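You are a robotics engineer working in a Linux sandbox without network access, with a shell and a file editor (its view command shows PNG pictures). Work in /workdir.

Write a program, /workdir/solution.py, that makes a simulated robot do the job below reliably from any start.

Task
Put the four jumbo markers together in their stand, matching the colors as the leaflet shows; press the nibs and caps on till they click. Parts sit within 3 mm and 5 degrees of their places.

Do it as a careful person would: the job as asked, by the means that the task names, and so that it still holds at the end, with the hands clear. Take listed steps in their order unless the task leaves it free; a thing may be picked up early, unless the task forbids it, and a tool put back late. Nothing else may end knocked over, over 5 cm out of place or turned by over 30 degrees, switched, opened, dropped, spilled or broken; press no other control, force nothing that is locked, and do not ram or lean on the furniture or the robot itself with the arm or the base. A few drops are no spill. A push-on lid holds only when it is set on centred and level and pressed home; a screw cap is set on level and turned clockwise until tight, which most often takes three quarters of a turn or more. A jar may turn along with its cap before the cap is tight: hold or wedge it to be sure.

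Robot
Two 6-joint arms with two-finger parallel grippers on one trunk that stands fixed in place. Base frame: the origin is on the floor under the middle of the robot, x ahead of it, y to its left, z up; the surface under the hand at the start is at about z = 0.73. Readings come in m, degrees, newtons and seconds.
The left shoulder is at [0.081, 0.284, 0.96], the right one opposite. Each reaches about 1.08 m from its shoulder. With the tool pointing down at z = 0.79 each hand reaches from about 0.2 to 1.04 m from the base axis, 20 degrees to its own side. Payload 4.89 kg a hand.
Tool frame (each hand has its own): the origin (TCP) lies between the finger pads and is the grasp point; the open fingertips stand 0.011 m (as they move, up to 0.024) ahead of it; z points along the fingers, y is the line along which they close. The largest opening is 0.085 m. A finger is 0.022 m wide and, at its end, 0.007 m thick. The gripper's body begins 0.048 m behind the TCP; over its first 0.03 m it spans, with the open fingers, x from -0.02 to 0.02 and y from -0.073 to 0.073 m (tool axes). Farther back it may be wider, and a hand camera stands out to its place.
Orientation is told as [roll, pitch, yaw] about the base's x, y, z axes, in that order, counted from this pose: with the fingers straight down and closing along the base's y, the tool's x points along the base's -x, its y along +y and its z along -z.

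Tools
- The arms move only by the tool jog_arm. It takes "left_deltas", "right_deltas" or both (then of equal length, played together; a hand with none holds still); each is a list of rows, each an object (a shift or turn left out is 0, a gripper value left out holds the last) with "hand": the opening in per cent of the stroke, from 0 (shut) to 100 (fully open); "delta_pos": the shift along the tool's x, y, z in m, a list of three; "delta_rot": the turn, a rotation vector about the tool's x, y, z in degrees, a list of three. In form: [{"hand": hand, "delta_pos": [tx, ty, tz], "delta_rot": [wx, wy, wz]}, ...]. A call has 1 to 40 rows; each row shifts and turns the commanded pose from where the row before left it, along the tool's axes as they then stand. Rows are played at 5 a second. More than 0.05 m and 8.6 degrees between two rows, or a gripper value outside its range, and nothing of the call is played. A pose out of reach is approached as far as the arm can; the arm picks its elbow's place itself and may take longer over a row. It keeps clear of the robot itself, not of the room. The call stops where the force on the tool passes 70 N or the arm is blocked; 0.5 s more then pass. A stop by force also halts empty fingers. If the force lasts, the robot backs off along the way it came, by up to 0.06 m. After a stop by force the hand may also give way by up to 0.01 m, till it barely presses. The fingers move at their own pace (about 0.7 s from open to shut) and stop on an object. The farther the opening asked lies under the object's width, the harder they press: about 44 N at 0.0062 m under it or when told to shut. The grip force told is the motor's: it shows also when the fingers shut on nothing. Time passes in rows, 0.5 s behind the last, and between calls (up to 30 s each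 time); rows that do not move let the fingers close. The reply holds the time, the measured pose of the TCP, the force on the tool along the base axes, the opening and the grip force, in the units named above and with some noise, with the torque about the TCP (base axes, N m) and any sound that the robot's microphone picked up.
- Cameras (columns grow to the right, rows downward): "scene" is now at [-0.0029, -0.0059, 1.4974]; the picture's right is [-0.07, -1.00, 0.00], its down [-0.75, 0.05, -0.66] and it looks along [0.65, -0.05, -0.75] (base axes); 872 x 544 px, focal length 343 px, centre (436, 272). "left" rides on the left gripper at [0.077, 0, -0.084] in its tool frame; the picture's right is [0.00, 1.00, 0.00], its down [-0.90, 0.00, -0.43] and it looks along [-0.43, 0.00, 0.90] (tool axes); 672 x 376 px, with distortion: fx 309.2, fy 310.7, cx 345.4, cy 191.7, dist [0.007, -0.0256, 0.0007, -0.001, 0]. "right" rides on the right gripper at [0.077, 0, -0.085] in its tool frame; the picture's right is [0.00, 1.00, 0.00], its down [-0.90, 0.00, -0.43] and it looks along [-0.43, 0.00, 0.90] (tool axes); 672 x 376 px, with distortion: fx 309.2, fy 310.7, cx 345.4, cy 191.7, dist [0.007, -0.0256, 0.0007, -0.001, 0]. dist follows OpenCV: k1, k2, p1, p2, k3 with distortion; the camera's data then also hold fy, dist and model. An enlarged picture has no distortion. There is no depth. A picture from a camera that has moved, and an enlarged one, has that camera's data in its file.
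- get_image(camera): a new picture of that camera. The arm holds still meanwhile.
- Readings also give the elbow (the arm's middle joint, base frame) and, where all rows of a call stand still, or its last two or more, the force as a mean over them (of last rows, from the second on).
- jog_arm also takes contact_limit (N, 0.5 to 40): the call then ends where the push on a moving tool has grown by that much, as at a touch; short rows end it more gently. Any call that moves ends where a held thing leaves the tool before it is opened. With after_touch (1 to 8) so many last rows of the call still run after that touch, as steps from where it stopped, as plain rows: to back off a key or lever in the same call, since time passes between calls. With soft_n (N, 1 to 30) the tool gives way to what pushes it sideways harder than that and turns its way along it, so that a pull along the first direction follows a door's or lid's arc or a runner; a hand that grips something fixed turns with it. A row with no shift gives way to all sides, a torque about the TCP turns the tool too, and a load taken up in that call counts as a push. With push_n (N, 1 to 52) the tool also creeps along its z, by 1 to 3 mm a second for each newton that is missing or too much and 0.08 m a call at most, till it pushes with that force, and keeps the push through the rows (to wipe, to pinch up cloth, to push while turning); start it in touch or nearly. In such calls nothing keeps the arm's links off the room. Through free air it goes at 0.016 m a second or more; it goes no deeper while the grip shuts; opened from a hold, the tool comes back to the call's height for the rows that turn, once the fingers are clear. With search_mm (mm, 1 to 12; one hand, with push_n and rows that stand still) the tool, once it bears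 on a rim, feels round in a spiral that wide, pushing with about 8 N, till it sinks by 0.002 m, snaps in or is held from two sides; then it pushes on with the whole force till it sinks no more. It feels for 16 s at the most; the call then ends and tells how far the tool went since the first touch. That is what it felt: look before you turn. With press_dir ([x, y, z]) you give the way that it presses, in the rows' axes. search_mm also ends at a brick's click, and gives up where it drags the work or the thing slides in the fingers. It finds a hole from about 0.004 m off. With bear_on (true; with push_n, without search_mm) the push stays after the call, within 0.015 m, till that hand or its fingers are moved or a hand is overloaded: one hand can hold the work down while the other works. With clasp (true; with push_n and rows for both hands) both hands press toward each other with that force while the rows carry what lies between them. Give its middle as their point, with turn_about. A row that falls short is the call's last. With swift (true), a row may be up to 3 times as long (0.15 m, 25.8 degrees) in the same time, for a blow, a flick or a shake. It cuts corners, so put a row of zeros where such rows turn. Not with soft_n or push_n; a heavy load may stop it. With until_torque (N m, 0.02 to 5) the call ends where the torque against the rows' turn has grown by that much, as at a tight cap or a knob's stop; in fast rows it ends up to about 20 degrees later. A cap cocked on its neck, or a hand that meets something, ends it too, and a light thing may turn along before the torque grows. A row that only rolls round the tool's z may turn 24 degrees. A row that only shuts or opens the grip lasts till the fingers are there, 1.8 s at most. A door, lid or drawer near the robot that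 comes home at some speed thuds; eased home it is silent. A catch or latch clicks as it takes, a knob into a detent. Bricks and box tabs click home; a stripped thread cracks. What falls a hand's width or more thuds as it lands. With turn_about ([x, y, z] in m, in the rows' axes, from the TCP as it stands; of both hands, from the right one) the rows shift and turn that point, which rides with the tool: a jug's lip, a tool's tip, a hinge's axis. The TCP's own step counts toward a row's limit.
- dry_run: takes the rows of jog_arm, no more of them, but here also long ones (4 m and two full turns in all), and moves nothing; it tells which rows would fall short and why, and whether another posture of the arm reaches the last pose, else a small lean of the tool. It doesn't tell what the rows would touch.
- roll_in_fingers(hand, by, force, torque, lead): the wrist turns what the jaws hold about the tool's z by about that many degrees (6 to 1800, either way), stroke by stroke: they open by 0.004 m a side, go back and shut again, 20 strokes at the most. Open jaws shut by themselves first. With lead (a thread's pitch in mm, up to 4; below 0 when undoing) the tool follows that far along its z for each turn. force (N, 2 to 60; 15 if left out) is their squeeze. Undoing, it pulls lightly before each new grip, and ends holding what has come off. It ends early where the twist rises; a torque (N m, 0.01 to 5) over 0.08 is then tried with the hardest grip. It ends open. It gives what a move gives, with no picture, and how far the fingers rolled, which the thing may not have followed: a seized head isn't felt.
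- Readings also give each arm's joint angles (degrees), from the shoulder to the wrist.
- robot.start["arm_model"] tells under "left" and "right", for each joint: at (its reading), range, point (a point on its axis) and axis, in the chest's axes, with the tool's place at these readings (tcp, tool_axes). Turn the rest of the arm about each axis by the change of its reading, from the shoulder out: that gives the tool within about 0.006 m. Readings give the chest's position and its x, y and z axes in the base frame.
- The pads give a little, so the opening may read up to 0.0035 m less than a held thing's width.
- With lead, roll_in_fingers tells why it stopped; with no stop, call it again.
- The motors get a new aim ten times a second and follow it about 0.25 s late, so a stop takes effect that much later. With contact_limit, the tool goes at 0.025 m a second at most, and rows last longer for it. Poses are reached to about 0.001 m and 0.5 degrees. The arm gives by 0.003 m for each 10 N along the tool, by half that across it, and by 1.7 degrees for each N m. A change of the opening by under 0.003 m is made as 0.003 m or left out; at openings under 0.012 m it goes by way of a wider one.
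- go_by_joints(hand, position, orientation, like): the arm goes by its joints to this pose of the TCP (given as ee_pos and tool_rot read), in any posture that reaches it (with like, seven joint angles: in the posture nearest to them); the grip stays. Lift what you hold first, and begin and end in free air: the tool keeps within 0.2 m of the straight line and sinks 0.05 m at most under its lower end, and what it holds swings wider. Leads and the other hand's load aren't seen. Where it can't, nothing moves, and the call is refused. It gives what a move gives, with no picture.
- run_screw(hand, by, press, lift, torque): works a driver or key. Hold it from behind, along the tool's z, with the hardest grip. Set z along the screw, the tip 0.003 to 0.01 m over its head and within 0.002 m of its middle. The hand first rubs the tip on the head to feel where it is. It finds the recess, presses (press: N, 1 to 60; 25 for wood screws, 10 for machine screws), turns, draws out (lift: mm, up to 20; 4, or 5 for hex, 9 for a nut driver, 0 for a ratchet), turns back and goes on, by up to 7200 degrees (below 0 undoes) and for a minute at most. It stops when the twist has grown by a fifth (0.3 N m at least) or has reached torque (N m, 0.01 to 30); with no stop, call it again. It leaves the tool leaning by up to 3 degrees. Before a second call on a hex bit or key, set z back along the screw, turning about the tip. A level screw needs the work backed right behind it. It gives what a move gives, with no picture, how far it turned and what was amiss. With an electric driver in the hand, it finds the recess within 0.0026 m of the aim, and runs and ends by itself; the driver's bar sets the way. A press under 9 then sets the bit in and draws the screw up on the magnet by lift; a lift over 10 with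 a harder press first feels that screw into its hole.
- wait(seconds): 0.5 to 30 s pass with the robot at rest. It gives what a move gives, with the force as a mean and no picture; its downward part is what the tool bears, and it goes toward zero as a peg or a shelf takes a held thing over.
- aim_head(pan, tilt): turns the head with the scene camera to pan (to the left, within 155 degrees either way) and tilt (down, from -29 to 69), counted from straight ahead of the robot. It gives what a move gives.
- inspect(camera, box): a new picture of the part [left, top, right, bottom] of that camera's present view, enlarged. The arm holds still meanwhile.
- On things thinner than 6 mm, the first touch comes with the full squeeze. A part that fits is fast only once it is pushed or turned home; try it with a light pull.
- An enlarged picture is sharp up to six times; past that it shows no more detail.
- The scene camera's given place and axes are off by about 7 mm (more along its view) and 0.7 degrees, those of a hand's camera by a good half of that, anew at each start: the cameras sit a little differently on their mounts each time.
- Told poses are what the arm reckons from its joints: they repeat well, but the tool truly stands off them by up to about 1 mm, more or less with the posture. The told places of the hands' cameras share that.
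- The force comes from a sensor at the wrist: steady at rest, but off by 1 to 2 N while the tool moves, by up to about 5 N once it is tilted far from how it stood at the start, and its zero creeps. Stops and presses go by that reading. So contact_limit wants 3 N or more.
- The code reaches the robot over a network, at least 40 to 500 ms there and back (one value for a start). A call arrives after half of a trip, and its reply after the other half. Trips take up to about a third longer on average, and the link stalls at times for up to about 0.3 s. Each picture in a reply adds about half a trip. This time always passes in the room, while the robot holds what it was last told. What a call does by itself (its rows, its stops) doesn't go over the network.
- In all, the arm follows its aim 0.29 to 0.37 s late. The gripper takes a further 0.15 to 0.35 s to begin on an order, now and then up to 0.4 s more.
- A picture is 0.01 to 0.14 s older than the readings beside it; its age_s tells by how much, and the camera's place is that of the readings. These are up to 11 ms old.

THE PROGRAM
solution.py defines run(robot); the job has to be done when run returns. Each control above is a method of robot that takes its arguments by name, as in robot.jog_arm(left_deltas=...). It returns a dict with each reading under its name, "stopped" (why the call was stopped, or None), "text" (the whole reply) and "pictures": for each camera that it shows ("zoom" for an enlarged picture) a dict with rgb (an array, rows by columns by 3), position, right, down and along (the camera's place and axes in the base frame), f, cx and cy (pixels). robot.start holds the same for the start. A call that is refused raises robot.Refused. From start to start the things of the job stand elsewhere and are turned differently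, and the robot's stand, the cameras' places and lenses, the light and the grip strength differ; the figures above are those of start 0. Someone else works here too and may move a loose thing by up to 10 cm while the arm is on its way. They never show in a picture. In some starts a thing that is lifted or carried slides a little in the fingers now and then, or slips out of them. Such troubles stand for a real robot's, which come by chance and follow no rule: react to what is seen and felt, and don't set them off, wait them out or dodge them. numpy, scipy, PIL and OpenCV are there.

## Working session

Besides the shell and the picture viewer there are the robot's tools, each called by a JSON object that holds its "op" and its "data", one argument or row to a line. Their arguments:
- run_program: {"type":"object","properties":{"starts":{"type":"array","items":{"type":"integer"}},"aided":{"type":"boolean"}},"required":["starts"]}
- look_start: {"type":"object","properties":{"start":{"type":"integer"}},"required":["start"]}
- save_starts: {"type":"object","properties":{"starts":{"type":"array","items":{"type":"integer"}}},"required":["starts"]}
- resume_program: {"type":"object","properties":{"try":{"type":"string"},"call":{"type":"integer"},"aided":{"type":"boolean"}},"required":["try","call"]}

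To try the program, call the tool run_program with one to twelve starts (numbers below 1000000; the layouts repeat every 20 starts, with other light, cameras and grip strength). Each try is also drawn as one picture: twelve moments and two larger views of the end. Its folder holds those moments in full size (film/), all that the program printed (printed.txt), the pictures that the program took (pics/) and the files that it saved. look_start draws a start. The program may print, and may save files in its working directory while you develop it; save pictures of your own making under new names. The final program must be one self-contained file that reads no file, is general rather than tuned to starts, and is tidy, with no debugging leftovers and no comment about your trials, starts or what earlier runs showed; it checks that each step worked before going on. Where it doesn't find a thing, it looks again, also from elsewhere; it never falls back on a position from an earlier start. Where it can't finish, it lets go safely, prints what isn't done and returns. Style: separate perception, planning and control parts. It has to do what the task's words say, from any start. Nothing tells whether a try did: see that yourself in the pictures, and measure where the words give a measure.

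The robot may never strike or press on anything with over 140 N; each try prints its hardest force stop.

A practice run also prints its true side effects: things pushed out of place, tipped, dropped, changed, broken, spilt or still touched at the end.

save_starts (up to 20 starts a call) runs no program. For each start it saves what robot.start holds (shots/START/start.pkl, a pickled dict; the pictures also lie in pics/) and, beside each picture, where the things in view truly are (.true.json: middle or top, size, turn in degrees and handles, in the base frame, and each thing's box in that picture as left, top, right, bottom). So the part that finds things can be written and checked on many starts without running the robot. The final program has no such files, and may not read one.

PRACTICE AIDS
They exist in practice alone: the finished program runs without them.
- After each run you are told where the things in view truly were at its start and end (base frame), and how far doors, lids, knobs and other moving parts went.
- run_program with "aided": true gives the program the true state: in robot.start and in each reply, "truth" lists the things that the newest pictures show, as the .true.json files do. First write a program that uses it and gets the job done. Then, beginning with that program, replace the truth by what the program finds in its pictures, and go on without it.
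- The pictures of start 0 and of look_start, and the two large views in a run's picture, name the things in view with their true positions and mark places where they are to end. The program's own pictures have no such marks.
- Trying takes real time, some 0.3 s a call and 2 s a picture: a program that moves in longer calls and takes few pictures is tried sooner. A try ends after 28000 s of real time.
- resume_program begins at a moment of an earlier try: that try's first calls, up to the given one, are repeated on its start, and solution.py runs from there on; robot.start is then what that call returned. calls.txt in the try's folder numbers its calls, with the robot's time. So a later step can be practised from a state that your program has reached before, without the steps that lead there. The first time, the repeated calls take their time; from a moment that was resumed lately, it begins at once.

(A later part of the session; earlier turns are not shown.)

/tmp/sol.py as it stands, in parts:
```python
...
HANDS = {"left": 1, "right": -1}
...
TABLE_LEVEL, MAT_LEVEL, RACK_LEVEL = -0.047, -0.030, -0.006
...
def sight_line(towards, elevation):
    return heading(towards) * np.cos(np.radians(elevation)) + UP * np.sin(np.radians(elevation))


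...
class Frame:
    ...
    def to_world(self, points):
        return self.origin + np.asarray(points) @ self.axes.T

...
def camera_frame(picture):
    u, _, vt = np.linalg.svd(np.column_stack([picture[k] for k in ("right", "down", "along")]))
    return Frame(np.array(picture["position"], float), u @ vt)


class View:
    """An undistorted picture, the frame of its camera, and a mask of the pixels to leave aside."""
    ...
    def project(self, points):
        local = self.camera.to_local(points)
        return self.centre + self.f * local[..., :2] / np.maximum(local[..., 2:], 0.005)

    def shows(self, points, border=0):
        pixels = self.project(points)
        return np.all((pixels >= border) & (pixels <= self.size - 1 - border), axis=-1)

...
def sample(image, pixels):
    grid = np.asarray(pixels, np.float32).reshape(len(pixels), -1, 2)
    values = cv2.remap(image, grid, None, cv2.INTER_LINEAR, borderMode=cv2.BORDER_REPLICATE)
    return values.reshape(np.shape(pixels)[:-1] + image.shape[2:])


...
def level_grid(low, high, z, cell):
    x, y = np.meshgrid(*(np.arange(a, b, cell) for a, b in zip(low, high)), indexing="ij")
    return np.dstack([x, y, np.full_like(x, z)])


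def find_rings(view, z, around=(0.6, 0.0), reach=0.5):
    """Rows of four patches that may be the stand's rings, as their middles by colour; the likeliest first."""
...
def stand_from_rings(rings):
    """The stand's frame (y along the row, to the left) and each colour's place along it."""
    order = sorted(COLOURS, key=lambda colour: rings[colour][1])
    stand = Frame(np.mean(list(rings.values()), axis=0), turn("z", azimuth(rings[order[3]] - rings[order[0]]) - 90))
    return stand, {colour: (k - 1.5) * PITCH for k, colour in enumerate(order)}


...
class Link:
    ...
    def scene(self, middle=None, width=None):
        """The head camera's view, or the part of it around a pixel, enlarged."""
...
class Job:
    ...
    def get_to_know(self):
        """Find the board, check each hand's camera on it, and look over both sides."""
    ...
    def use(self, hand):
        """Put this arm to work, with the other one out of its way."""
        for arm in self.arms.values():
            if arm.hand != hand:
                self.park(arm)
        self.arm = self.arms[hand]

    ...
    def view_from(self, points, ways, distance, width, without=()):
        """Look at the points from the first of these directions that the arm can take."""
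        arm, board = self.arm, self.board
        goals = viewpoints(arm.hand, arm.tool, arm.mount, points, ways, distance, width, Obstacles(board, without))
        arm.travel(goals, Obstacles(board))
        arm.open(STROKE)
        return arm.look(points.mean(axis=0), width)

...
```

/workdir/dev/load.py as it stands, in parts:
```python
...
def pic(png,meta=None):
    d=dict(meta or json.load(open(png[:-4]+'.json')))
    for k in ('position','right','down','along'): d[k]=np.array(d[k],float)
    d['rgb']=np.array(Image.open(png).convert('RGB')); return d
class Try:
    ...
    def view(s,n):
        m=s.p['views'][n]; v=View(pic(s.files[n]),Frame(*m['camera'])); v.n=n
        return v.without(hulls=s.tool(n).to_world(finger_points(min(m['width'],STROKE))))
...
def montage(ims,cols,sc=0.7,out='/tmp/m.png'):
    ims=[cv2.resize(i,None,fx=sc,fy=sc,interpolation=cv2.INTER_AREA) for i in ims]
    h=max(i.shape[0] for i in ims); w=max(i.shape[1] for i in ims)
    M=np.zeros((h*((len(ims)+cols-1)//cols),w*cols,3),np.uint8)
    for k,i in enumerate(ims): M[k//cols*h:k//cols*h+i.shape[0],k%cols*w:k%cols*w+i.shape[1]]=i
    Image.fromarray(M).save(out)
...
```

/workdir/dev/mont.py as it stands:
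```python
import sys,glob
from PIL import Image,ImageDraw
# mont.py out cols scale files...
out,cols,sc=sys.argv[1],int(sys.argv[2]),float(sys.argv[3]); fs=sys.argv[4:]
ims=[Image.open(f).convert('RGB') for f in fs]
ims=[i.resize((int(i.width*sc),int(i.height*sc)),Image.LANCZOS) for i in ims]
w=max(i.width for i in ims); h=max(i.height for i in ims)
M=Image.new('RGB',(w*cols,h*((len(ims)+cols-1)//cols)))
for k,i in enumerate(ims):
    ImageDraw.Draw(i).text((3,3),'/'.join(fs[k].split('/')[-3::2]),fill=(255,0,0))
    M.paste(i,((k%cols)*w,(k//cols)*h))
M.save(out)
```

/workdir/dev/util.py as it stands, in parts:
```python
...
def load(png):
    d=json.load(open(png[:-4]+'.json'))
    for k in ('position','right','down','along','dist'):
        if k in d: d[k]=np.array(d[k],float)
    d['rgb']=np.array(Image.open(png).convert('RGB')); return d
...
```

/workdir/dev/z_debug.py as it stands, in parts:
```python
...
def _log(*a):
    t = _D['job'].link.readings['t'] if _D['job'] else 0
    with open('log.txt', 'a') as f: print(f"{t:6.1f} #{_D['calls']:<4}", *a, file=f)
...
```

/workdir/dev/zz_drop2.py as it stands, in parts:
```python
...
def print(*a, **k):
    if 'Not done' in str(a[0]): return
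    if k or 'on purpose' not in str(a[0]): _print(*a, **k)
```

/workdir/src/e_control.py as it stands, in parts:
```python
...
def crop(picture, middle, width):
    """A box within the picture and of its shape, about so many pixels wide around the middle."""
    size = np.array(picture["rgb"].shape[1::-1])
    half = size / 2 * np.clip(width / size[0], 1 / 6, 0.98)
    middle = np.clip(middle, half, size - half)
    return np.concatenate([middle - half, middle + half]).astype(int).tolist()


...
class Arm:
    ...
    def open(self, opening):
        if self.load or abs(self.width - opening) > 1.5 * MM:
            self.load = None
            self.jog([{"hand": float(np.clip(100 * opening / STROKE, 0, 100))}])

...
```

View /tmp/m.png

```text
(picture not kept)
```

View /workdir/runs/049_start449/film.png

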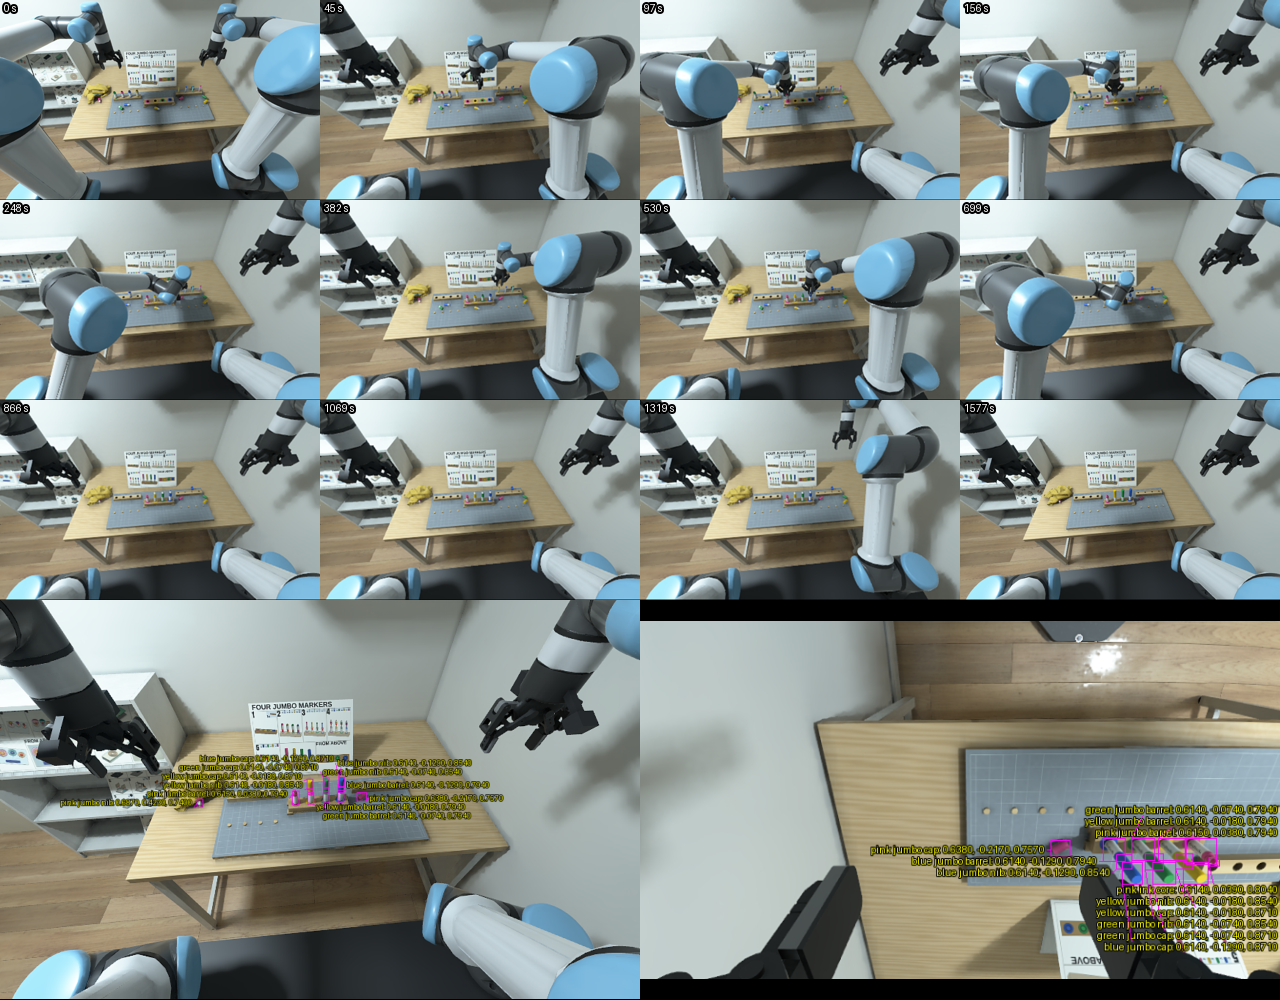

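```bash
cd /workdir
python - <<'E'
import json,glob
f=glob.glob('/workdir/shots/9/pics/*scene*.true.json')[0]; t=json.load(open(f)); t=t['things'] if isinstance(t,dict) else t
print([x['name'] for x in t])
E
python dev/mont.py /tmp/m.png 2 1 runs/049_start449/film/06_530s.png runs/049_start449/film/08_866s.png >/dev/null; python - <<'E'
from PIL import Image
import numpy as np
ims=[]
for f in ('00_0s','06_530s','08_866s','11_1577s'):
    i=Image.open(f'/workdir/runs/049_start449/film/{f}.png').convert('RGB'); w,h=i.size; print(w,h)
    ims.append(np.array(i.crop((int(w*.22),int(h*.36),int(w*.42),int(h*.58))).resize((600,412),Image.BICUBIC)))
Image.fromarray(np.vstack([np.hstack(ims[:2]),np.hstack(ims[2:])])).save('/tmp/m.png')
E
cat src/e_control.py
```

```text
['pink jumbo barrel', 'pink ink core', 'yellow jumbo barrel', 'yellow ink core', 'green jumbo barrel', 'green ink core', 'blue jumbo barrel', 'blue ink core', 'pink jumbo nib', 'pink jumbo cap', 'yellow jumbo nib', 'yellow jumbo cap', 'green jumbo nib', 'green jumbo cap', 'blue jumbo nib', 'blue jumbo cap']
640 400
640 400
640 400
640 400


# ======================================================================================
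# Control
# ======================================================================================

GIVE_DOWN, GIVE_ASIDE = 0.35 * MM, 0.15 * MM  # how far the tool yields to a newton
ROWS_PER_CALL, STILL = 40, [{}, {}]
STEP, SWING = 0.045, 7.5  # the longest row, and its widest turn
TOUCH = 4.5  # N


class Setback(Exception):
    """A step didn't go as planned."""


class NoWay(Setback):
    """The arm can't get to a place."""


def crop(picture, middle, width):
    """A box within the picture and of its shape, about so many pixels wide around the middle."""
    size = np.array(picture["rgb"].shape[1::-1])
    half = size / 2 * np.clip(width / size[0], 1 / 6, 0.98)
    middle = np.clip(middle, half, size - half)
    return np.concatenate([middle - half, middle + half]).astype(int).tolist()


class Link:
    """The robot, with its latest readings and a count of the clicks that it has heard."""

    def __init__(self, robot):
        self.robot, self.readings, self.clicks = robot, robot.start, 0

    def call(self, control, **arguments):
        try:
            reply = getattr(self.robot, control)(**arguments)
        except self.robot.Refused as refusal:
            raise Setback(f"{control} was refused: {refusal}") from refusal
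        if "left_ee_pos" in reply:
            self.readings = reply
        self.clicks += len(re.findall("heard:.*(?:snap|click)", reply["text"]))
        return reply

    def scene(self, middle=None, width=None):
        """The head camera's view, or the part of it around a pixel, enlarged."""
        if middle is None:
            picture = self.call("get_image", camera="scene")["pictures"]["scene"]
        else:
            box = crop(self.robot.start["pictures"]["scene"], middle, width)
            picture = self.call("inspect", camera="scene", box=box)["pictures"]["zoom"]
        return View(picture, camera_frame(picture))


@dataclass
class Load:
    """A part in the fingers."""
    part: Sighting  # as it lay before
    grasp: Grasp
    held: Pose  # in the tool's frame


class Arm:
    """One arm with its gripper and camera."""

    def __init__(self, link, hand):
        self.link, self.hand, self.load = link, hand, None
        self.offset = np.zeros(3)  # makes its told positions agree with those of the other arm
        self.lens = link.robot.start["pictures"][hand]
        self.mount = self.tool.inverse().then(camera_frame(self.lens))

    def reading(self, name):
        return np.array(self.link.readings[f"{self.hand}_{name}"], float)

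    @property
    def tool(self):
        return Frame(self.reading("ee_pos") + self.offset, turn("xyz", self.reading("tool_rot")) @ TOOL_DOWN)

    @property
    def width(self):
        return float(self.reading("width"))

    @property
    def force(self):
        return self.reading("ft_force")

    def sunk(self, point):
        """How far the held part's foot is below this point."""
        return point[2] - self.load.held.moved_by(self.tool).foot[2]

    def spheres(self):
        return hand_spheres(min(self.width, STROKE), self.load and (self.load.grasp.kind, self.load.held))

    def rows(self, corners, step, swing, pause=STILL):
        rows, last = [], self.tool
        for corner in corners:
            for tool in line(self.hand, last, corner, step, swing):
                change, last = last.inverse().then(tool), tool
                rows.append({"delta_pos": change.origin.tolist(),
                             "delta_rot": Rotation.from_matrix(change.axes).as_rotvec(degrees=True).tolist()})
            rows += pause
        return rows

    def jog(self, rows, **options):
        """Play the rows; tells whether a touch that the options allow for has ended them."""
        for first in range(0, len(rows), ROWS_PER_CALL):
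            deltas = {f"{self.hand}_deltas": rows[first:first + ROWS_PER_CALL]}
            reply = self.link.call("jog_arm", **deltas, **options)
            if self.load and self.width < self.load.grasp.width - 4.5 * MM:
                self.load = None
                raise Setback("it slipped out of the fingers")
            if "out of reach" in reply["text"]:
                raise NoWay("the arm fell short of its place")
            if reply["stopped"] and not options:
                raise Setback(reply["stopped"])
            if reply["stopped"]:
                return True
        return False

    def move(self, *corners, step=STEP):
        self.jog(self.rows(corners, step, SWING))

    def can_follow(self, corners):
        """Whether the robot has the whole way in reach, tried with the rows of the move if they fit in a call."""
        rows = self.rows(corners, STEP, SWING, pause=[])
        if len(rows) > ROWS_PER_CALL:
            rows = self.rows(corners, 2.5 * STEP, 2.5 * SWING, pause=[])
        return "short" not in self.link.call("dry_run", **{f"{self.hand}_deltas": rows})["text"]

    def settle(self, goal):
        """Move to the goal, and take out what is left of the way."""
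        for _ in range(3):
            self.move(goal, step=0.02)
            error = self.tool.inverse().then(goal)
            if np.linalg.norm(error.origin) < 0.35 * MM and Rotation.from_matrix(error.axes).magnitude() < 0.005:
                break

    def travel(self, goals, obstacles, onward=np.zeros(3), opening=None):
        """Go to the first of these goals that has a free way and lets the hand shift onward; gives that goal.

        A new opening is set before the way if the fingers have room for that, else after it.
        """
        early = opening is not None and clearance(self.hand, self.tool, hand_spheres(opening), obstacles) > 6 * MM
        spheres = hand_spheres(opening) if early else self.spheres()
        for goal in goals:
            for corners in itertools.islice(routes(self.hand, self.tool, goal, spheres, obstacles), 3):
                if self.can_follow(corners + [goal.shifted(onward)]):
                    if early:
                        self.open(opening)
                    self.move(*corners)
                    if opening is not None and not early:
                        self.open(opening)
                    return goal
        raise NoWay("the arm has no free way there")

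    def shift(self, way, step=0.02, **options):
        count = max(int(np.ceil(np.linalg.norm(way) / step)), 1)
        return self.jog([{"delta_pos": (way @ self.tool.axes / count).tolist()}] * count + STILL, **options)

    def lower(self, goal, step=3 * MM):
        """Creep to the goal; tells whether the hand touched something on the way."""
        return self.jog(self.rows([goal], step, 2), contact_limit=TOUCH)

    def land(self, goal):
        """Come down from above until the hand touches something; tells whether that happened at the goal."""
        self.settle(goal.shifted(0.022 * UP))
        return self.lower(goal.shifted(-3 * MM * UP), 1.5 * MM) and self.tool.origin[2] < goal.origin[2] + 2 * MM

    def open(self, opening):
        if self.load or abs(self.width - opening) > 1.5 * MM:
            self.load = None
            self.jog([{"hand": float(np.clip(100 * opening / STROKE, 0, 100))}])

    def shut(self):
        self.jog([{"hand": 0}])

    def relief(self, anchor, rest):
        """The sideways step that keeps the tool over the anchor and yields to what pushes it aside."""
        return 0.5 * (anchor - self.tool.origin + GIVE_ASIDE * (self.force - rest)) * (1, 1, 0)

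    def feed(self, depth, most, rest):
        """Go down by `depth`, but only until something clicks or the push has grown to `most`."""
        clicks, anchor, free = self.link.clicks, self.tool.origin, (self.force - rest)[2] < 2
        bottom = anchor[2] - depth
        for _ in range(25):
            push, left = (self.force - rest)[2], self.tool.origin[2] - bottom
            if push > most or left < 0.4 * MM or self.link.clicks > clicks:
                break
            if free and left > 3 * MM:
                self.shift(self.relief(self.tool.origin, rest) - left * UP, 2 * MM, contact_limit=TOUCH)
                anchor, free = self.tool.origin, False
            else:
                step = np.clip((most - push) * GIVE_DOWN, MM, 2.5 * MM)
                self.shift(self.relief(anchor, rest) - step * UP)
                free = (self.force - rest)[2] < 2 and self.tool.origin[2] - bottom < left - step / 2

    def ease(self, rest):
        """Take the push off again."""
        anchor = self.tool.origin
        for _ in range(8):
            push = (self.force - rest)[2]
            if push < 2.5:
                break
            self.shift(self.relief(anchor, rest) + min(push * GIVE_DOWN, 4 * MM) * UP)

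    def wrench(self):
        """The force on the tool and the torque about it, as a mean of a few readings at rest."""
        readings = []
        for _ in range(3):
            self.link.call("wait", seconds=0.5)
            readings.append([self.force, self.reading("torque")])
        return np.mean(readings, axis=0)

    def touch_point(self, rest, level):
        """Where on this level the tool bears, going by how its wrench has changed."""
        force, torque = self.wrench() - rest
        force[2], drop = max(force[2], 1), level - self.tool.origin[2]
        return self.tool.origin + (np.cross(UP, torque) + drop * force) / force[2]

    def look(self, target, width):
        """An enlarged view, about so wide at the target, with the fingers left aside."""
        tool, lens = self.tool, self.lens
        camera = tool.then(self.mount)
        local = camera.to_local(target)
        box = crop(lens, (lens["cx"], lens["cy"]) + lens["f"] * local[:2] / local[2], lens["f"] * width / local[2])
        picture = self.link.call("inspect", camera=self.hand, box=box)["pictures"]["zoom"]
        return View(picture, camera).without(hulls=tool.to_world(finger_points(min(self.width, STROKE))))
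```

View /tmp/m.png

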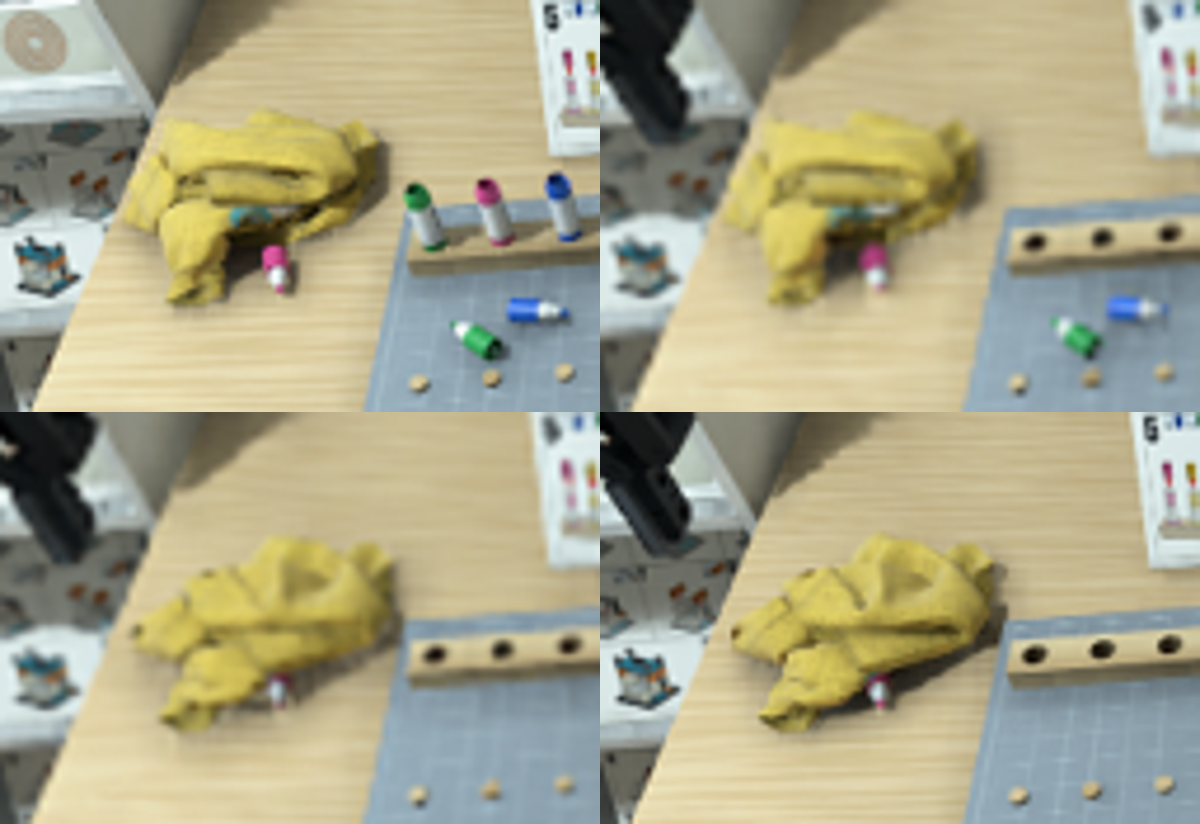

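```bash
cd /workdir; cat dev/mk.sh; cat > dev/zz_cloth.py <<'E'


def _work(self):
    self.get_to_know()
    self.use("left")
    b = self.board
    p = b.frame.to_world([(0.16, 0.53, 0.0)])
    for az, el in ((180, 89), (180, 70), (180, 50), (230, 60), (270, 60), (300, 70), (130, 60), (0, 75), (180, 30), (250, 35)):
        with contextlib.suppress(Setback):
            v = self.view_from(p, [sight_line(b.yaw + az, el)], 0.38, 0.5)
            _log('clothview', v.n, az, el)
Job.work = _work
E
dev/mk.sh dev/z_debug.py dev/zz_cloth.py
```

```text
#!/bin/bash
# mk.sh [extra files]: solution.py = src + extras
cd /workdir && cat src/*.py "$@" > solution.py && python -c "import ast;ast.parse(open('solution.py').read())" && wc -l solution.py
2010 solution.py
```

{"op": "run_program", "data": {
  "starts": [449],
  "aided": true
}}

```text
start 449: the program ran to its end; ended at 97 s after 60 calls; force stops 0; side effects: none; picture: runs/050_start449/film.png
truly, at the start (base frame, m): pink jumbo barrel middle [0.685, 0.228, 0.789], turned -90.0 degrees; pink ink core middle [0.685, -0.374, 0.791], turned -90.0 degrees; yellow jumbo barrel middle [0.685, 0.116, 0.789], turned -90.0 degrees; yellow ink core middle [0.685, -0.206, 0.791], turned -90.0 degrees; green jumbo barrel middle [0.685, 0.284, 0.789], turned -90.0 degrees; green ink core middle [0.685, -0.318, 0.791], turned -90.0 degrees; blue jumbo barrel middle [0.685, 0.172, 0.789], turned -90.0 degrees; blue ink core middle [0.685, -0.262, 0.791], turned -90.0 degrees; pink jumbo nib middle [0.69, 0.425, 0.74], turned -72.0 degrees; pink jumbo cap middle [0.637, -0.218, 0.757], turned 37.0 degrees; yellow jumbo nib middle [0.554, -0.029, 0.757], turned -63.0 degrees; yellow jumbo cap middle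 [0.585, -0.397, 0.757], turned 42.0 degrees; green jumbo nib middle [0.592, 0.246, 0.757], turned -6.0 degrees; green jumbo cap middle [0.632, -0.407, 0.757], turned -81.0 degrees; blue jumbo nib middle [0.612, 0.194, 0.757], turned -32.0 degrees; blue jumbo cap middle [0.737, -0.338, 0.757], turned 92.0 degrees
truly, at the end (base frame, m): pink jumbo barrel middle [0.685, 0.228, 0.789], turned -90.0 degrees; pink ink core middle [0.685, -0.374, 0.791], turned -90.0 degrees; yellow jumbo barrel middle [0.685, 0.116, 0.789], turned -90.0 degrees; yellow ink core middle [0.685, -0.206, 0.791], turned -90.0 degrees; green jumbo barrel middle [0.685, 0.284, 0.789], turned -90.0 degrees; green ink core middle [0.685, -0.318, 0.791], turned -90.0 degrees; blue jumbo barrel middle [0.685, 0.172, 0.789], turned -90.0 degrees; blue ink core middle [0.685, -0.262, 0.791], turned -90.0 degrees; pink jumbo nib middle [0.69, 0.425, 0.74], turned -72.0 degrees; pink jumbo cap middle [0.637, -0.218, 0.757], turned 37.0 degrees; yellow jumbo nib middle [0.554, -0.029, 0.757], turned -63.0 degrees; yellow jumbo cap middle [0.585, -0.397, 0.757], turned 42.0 degrees; green jumbo nib middle [0.592, 0.246, 0.757], turned -6.0 degrees; green jumbo cap middle [0.632, -0.407, 0.757], turned -81.0 degrees; blue jumbo nib middle [0.612, 0.194, 0.757], turned -32.0 degrees; blue jumbo cap middle [0.737, -0.338, 0.757], turned 92.0 degrees
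Not done: pink barrel, yellow barrel, green barrel, blue barrel, pink core, yellow core, green core, blue core, pink nib, yellow nib, green nib, blue nib, pink cap, yellow cap, green cap, blue cap.
```

```bash
cd /workdir; grep clothview runs/050_start449/log.txt; cat > dev/t43.py <<'E'
from load import *
T=Try('/workdir/runs/050_start449'); b=T.board
ns=[int(l.split()[3]) for l in open(T.d+'/log.txt') if 'clothview' in l]
vs=[T.view(n) for n in ns]
def mask(v):
    r,g,bl=cv2.split(v.rgb+4); y=np.log(g/bl)-1.5*np.log(r/g)
    return y
ims=[]
xs=np.arange(0.0,0.32,.005); ys=np.arange(.38,.68,.005); zs=np.arange(0.0025,.16,.005)
G=np.stack(np.meshgrid(xs,ys,zs+TABLE_LEVEL,indexing='ij'),-1); W=b.frame.to_world(G.reshape(-1,3)); keep=np.ones(len(W),bool)
for v in vs:
    y=mask(v); m=((y>0.33)|(v.rgb.max(2)<35)).astype(np.uint8); m=cv2.morphologyEx(m,cv2.MORPH_OPEN,np.ones((3,3))); m=ndimage.binary_fill_holes(cv2.morphologyEx(m,cv2.MORPH_CLOSE,np.ones((9,9))))
    im=np.clip(v.rgb,0,255).astype(np.uint8); im[cv2.morphologyEx(m.astype(np.uint8),cv2.MORPH_GRADIENT,np.ones((2,2)))>0]=(255,0,0); ims.append(im)
    px=np.round(v.project(W)).astype(int); sh=v.shows(W,1); ok=np.ones(len(W),bool); ok[sh]=(m|v.hidden)[px[sh,1],px[sh,0]]; keep&=ok
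K=keep.reshape(G.shape[:3]); H=(K*zs).max(2)
print('   ',''.join('%3d'%round(y*100) for y in ys[::2]))
for i in range(0,len(xs),2): print('%3d'%round(xs[i]*100),''.join('%3d'%round(h*100) if h else '  .' for h in H[i,::2]))
np.savez('/workdir/dev/cloth.npz',xs=xs,ys=ys,zs=zs,K=K)
montage(ims,3,0.6)
E
python dev/t43.py
```

```text
  73.9 #43   clothview 43 180 89
  77.0 #46   clothview 46 180 70
  80.9 #49   clothview 49 230 60
  84.5 #52   clothview 52 270 60
  88.8 #55   clothview 55 180 30
  92.8 #58   clothview 58 250 35
     38 39 40 41 42 43 44 45 46 47 48 49 50 51 52 53 54 55 56 57 58 59 60 61 62 63 64 65 66 67 68
  0   .  .  .  .  .  .  .  .  .  .  .  .  .  .  .  .  .  .  .  .  .  .  .  .  .  .  .  .  .  . 16
  1   .  .  .  .  .  .  .  .  .  .  .  .  .  .  .  .  .  .  .  .  .  .  .  .  .  .  .  .  .  .  .
  2   .  .  .  .  .  .  .  .  .  .  .  .  .  .  .  .  .  .  .  .  .  .  .  .  .  .  .  .  .  .  .
  3   .  .  .  .  .  .  .  .  .  .  .  .  .  .  .  .  .  .  .  .  .  .  .  .  .  .  .  .  .  .  .
  4   .  .  .  .  .  .  .  .  .  .  .  .  .  .  .  .  .  .  .  .  .  .  .  .  .  .  .  .  .  .  .
  5   .  .  .  .  .  .  .  .  .  .  .  .  .  .  .  .  .  .  .  .  .  .  .  .  .  .  .  .  .  .  .
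  6   .  .  .  .  .  .  .  .  .  .  .  .  .  .  2  3  2  1  .  .  .  .  .  .  .  .  .  .  .  .  .
  7   .  .  .  .  .  .  .  .  .  .  .  .  .  .  4  4  3  2  .  .  .  .  .  .  .  .  .  .  .  .  .
  8   .  .  .  .  .  .  .  .  .  .  .  .  .  .  5  4  3  2  .  .  .  .  .  .  .  .  .  .  .  .  .
  9   .  .  .  .  .  .  .  .  .  .  .  .  .  7  6  5  4  4  2  .  .  .  .  .  .  .  .  .  .  .  .
 10   .  .  .  .  .  .  .  .  .  .  .  .  7  7  7  6  5  4  3  .  .  .  .  .  .  .  .  .  .  .  .
 11   .  .  .  .  .  .  .  .  .  .  .  6  9  8  7  6  6  5  4  .  .  .  .  .  .  .  .  .  .  .  .
 12   .  .  .  .  .  .  .  .  3  5  8  9  9  9  8  7  6  5  5  .  .  .  .  .  .  .  .  .  .  .  .
 13   .  .  .  .  .  .  3  6  9  9  9  9  9  9  8  8  7  6  5  4  3  .  .  .  .  .  .  .  .  .  .
 14   .  .  .  .  .  4  7  8  8  8  9  9  9  9  9  8  8  7  6  5  4  3  2  .  .  .  .  .  .  .  .
 15   .  .  .  .  1  6  7  7  8  8  8  8  8  9  9  9  8  8  7  6  5  4  3  2  .  .  .  .  .  .  .
 16   .  .  .  .  5  6  7  7  7  7  8  8  8  8  8  8  8  8  8  7  6  5  3  2  0  .  .  .  .  .  .
 17   .  .  .  .  5  6  6  6  7  7  7  7  8  8  8  8  7  7  6  7  6  5  4  3  .  .  .  .  .  .  .
 18   .  .  .  .  4  6  6  6  6  7  7  7  7  7  8  8  7  7  6  5  5  4  3  3  1  .  .  .  .  .  .
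 19   .  .  .  1  4  5  5  6  6  6  6  6  7  7  7  7  7  7  6  6  5  4  .  .  .  .  .  .  .  .  .
 20   .  .  .  1  3  5  5  5  5  6  6  6  6  6  7  6  7  7  7  6  5  4  .  .  .  .  .  .  .  .  .
 21   .  .  .  .  4  4  4  5  5  5  5  5  6  6  6  5  5  5  7  6  5  3  .  .  .  .  .  .  .  .  .
 22   .  .  .  2  4  4  4  4  5  5  5  5  5  5  5  5  4  4  4  6  6  4  .  .  .  .  .  .  .  .  .
 23   .  .  .  .  2  3  3  4  4  4  4  5  5  4  4  3  3  3  2  2  1  0  .  .  .  .  .  .  .  .  .
 24   .  .  .  .  1  3  3  2  2  3  4  4  4  4  4  3  2  .  .  .  .  .  .  .  .  .  .  .  .  .  .
 25   .  .  .  .  .  2  2  1  .  .  2  3  4  4  4  3  1  .  .  .  .  .  .  .  .  .  .  .  .  .  .
 26   .  .  .  .  .  .  0  .  .  .  .  1  2  3  3  2  .  .  .  .  .  .  .  .  .  .  .  .  .  .  .
 27   .  .  .  .  .  .  .  .  .  .  .  .  .  .  0  .  .  .  .  .  .  .  .  .  .  .  .  .  .  .  .
 28   .  .  .  .  .  .  .  .  .  .  .  .  .  .  .  .  .  .  .  .  .  .  .  .  .  .  .  .  .  .  .
 29   .  .  .  .  .  .  .  .  .  .  .  .  .  .  .  .  .  .  .  .  .  .  .  .  .  .  .  .  .  .  .
 30   .  .  .  .  .  .  .  .  .  .  .  .  .  .  .  .  .  .  .  .  .  .  .  .  .  .  .  .  .  . 16
 31   .  .  .  .  .  .  .  .  .  .  .  .  .  .  .  .  .  .  .  .  .  .  .  .  .  .  .  .  . 16 16
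```

View /tmp/m.png

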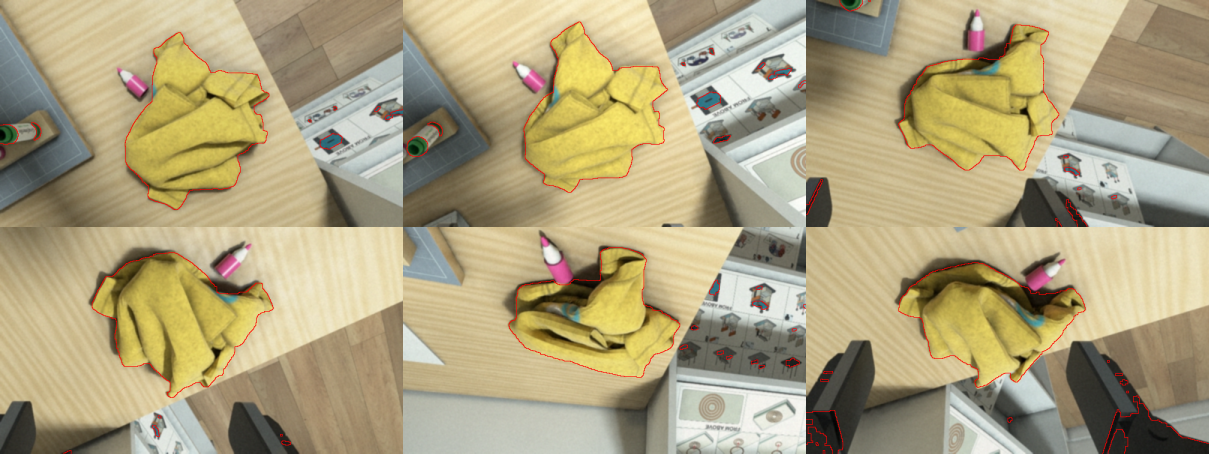

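```bash
cd /workdir
cat > dev/t44.py <<'E'
from load import *
import os
def matcol(v,st):
    g=st.to_world(level_grid((-.17,-.35),(.12,.35),MAT_LEVEL,.005).reshape(-1,3)); g=g[v.shows(g,3)]
    c=sample(v.rgb,v.project(g))+1; return np.median(np.log(c/c[:,1:2]),axis=0)[[0,2]]
fs=[sorted(glob.glob(d+'/pics/*_scene.png'))[-1] for d in sorted(glob.glob('/workdir/runs/04[4-9]_*')) if glob.glob(d+'/pics/*_scene.png')]+sorted(glob.glob('/workdir/shots/*/pics/*scene.png'))
out=[]
for f in fs:
    p=pic(f); v=View(p,camera_frame(p)); r=next(find_rings(v,.777),None)
    if r is None: print(f,'no rings'); continue
    out.append(matcol(v,stand_from_rings(r)[0]))
out=np.array(out); np.set_printoptions(precision=2); print(len(out),'scene r/g',np.sort(out[:,0]),'\nb/g',np.sort(out[:,1]))
# per-view constancy on wide views
for d in ('049_start448','045_start424','049_start449'):
    T=Try('/workdir/runs/'+d)
    for h in HANDS:
        ns=[n for n in sorted(T.p['views']) if T.p['views'][n]['hand']==h]
        print(d,h,'cal',*[matcol(T.view(n),T.board.frame) for n in ns[:5]])
E
python dev/t44.py
```

```text
/workdir/shots/16/pics/000_scene.png no rings
57 scene r/g [-0.15 -0.14 -0.14 -0.14 -0.13 -0.13 -0.12 -0.11 -0.11 -0.11 -0.11 -0.11 -0.1  -0.1  -0.1  -0.1  -0.1  -0.1  -0.1  -0.09 -0.09 -0.09 -0.09 -0.09 -0.08 -0.08 -0.08 -0.08
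 -0.08 -0.08 -0.08 -0.08 -0.08 -0.08 -0.07 -0.07 -0.07 -0.07 -0.06 -0.06 -0.06 -0.06 -0.06 -0.06 -0.06 -0.06 -0.05 -0.05 -0.05 -0.05 -0.04 -0.04 -0.04 -0.04 -0.03 -0.03
 -0.02] 
b/g [-0.05 -0.03 -0.02 -0.01 -0.   -0.    0.    0.    0.01  0.01  0.01  0.01  0.01  0.01  0.01  0.01  0.01  0.02  0.02  0.02  0.02  0.02  0.02  0.02  0.02  0.02  0.02  0.02
  0.03  0.03  0.03  0.03  0.03  0.03  0.03  0.04  0.04  0.04  0.04  0.04  0.05  0.05  0.05  0.05  0.05  0.05  0.06  0.06  0.06  0.06  0.07  0.07  0.08  0.09  0.1   0.1
  0.1 ]
049_start448 left cal [ 0.09 -0.08] [ 0.15 -0.14] [ 0.1 -0.1] [ 0.11 -0.12] [ 0.09 -0.09]
049_start448 right cal [-0.08  0.01] [-0.04 -0.01] [-0.09  0.02] [-0.08  0.01] [-0.08  0.01]
045_start424 left cal [-0.28  0.11] [-0.25  0.06] [-0.27  0.1 ] [-0.27  0.09] [-0.27  0.1 ]
045_start424 right cal [-0.04 -0.02] [-0.01 -0.06] [-0.04 -0.02] [-0.04 -0.02] [-0.04 -0.02]
049_start449 left cal [-0.11  0.04] [ 0.06 -0.15] [-0.11  0.03] [-0.09  0.  ] [-0.11  0.03]
049_start449 right cal [-0.1   0.06] [ 0.   -0.07] [-0.1   0.06] [-0.1   0.06] [-0.1   0.06]
```

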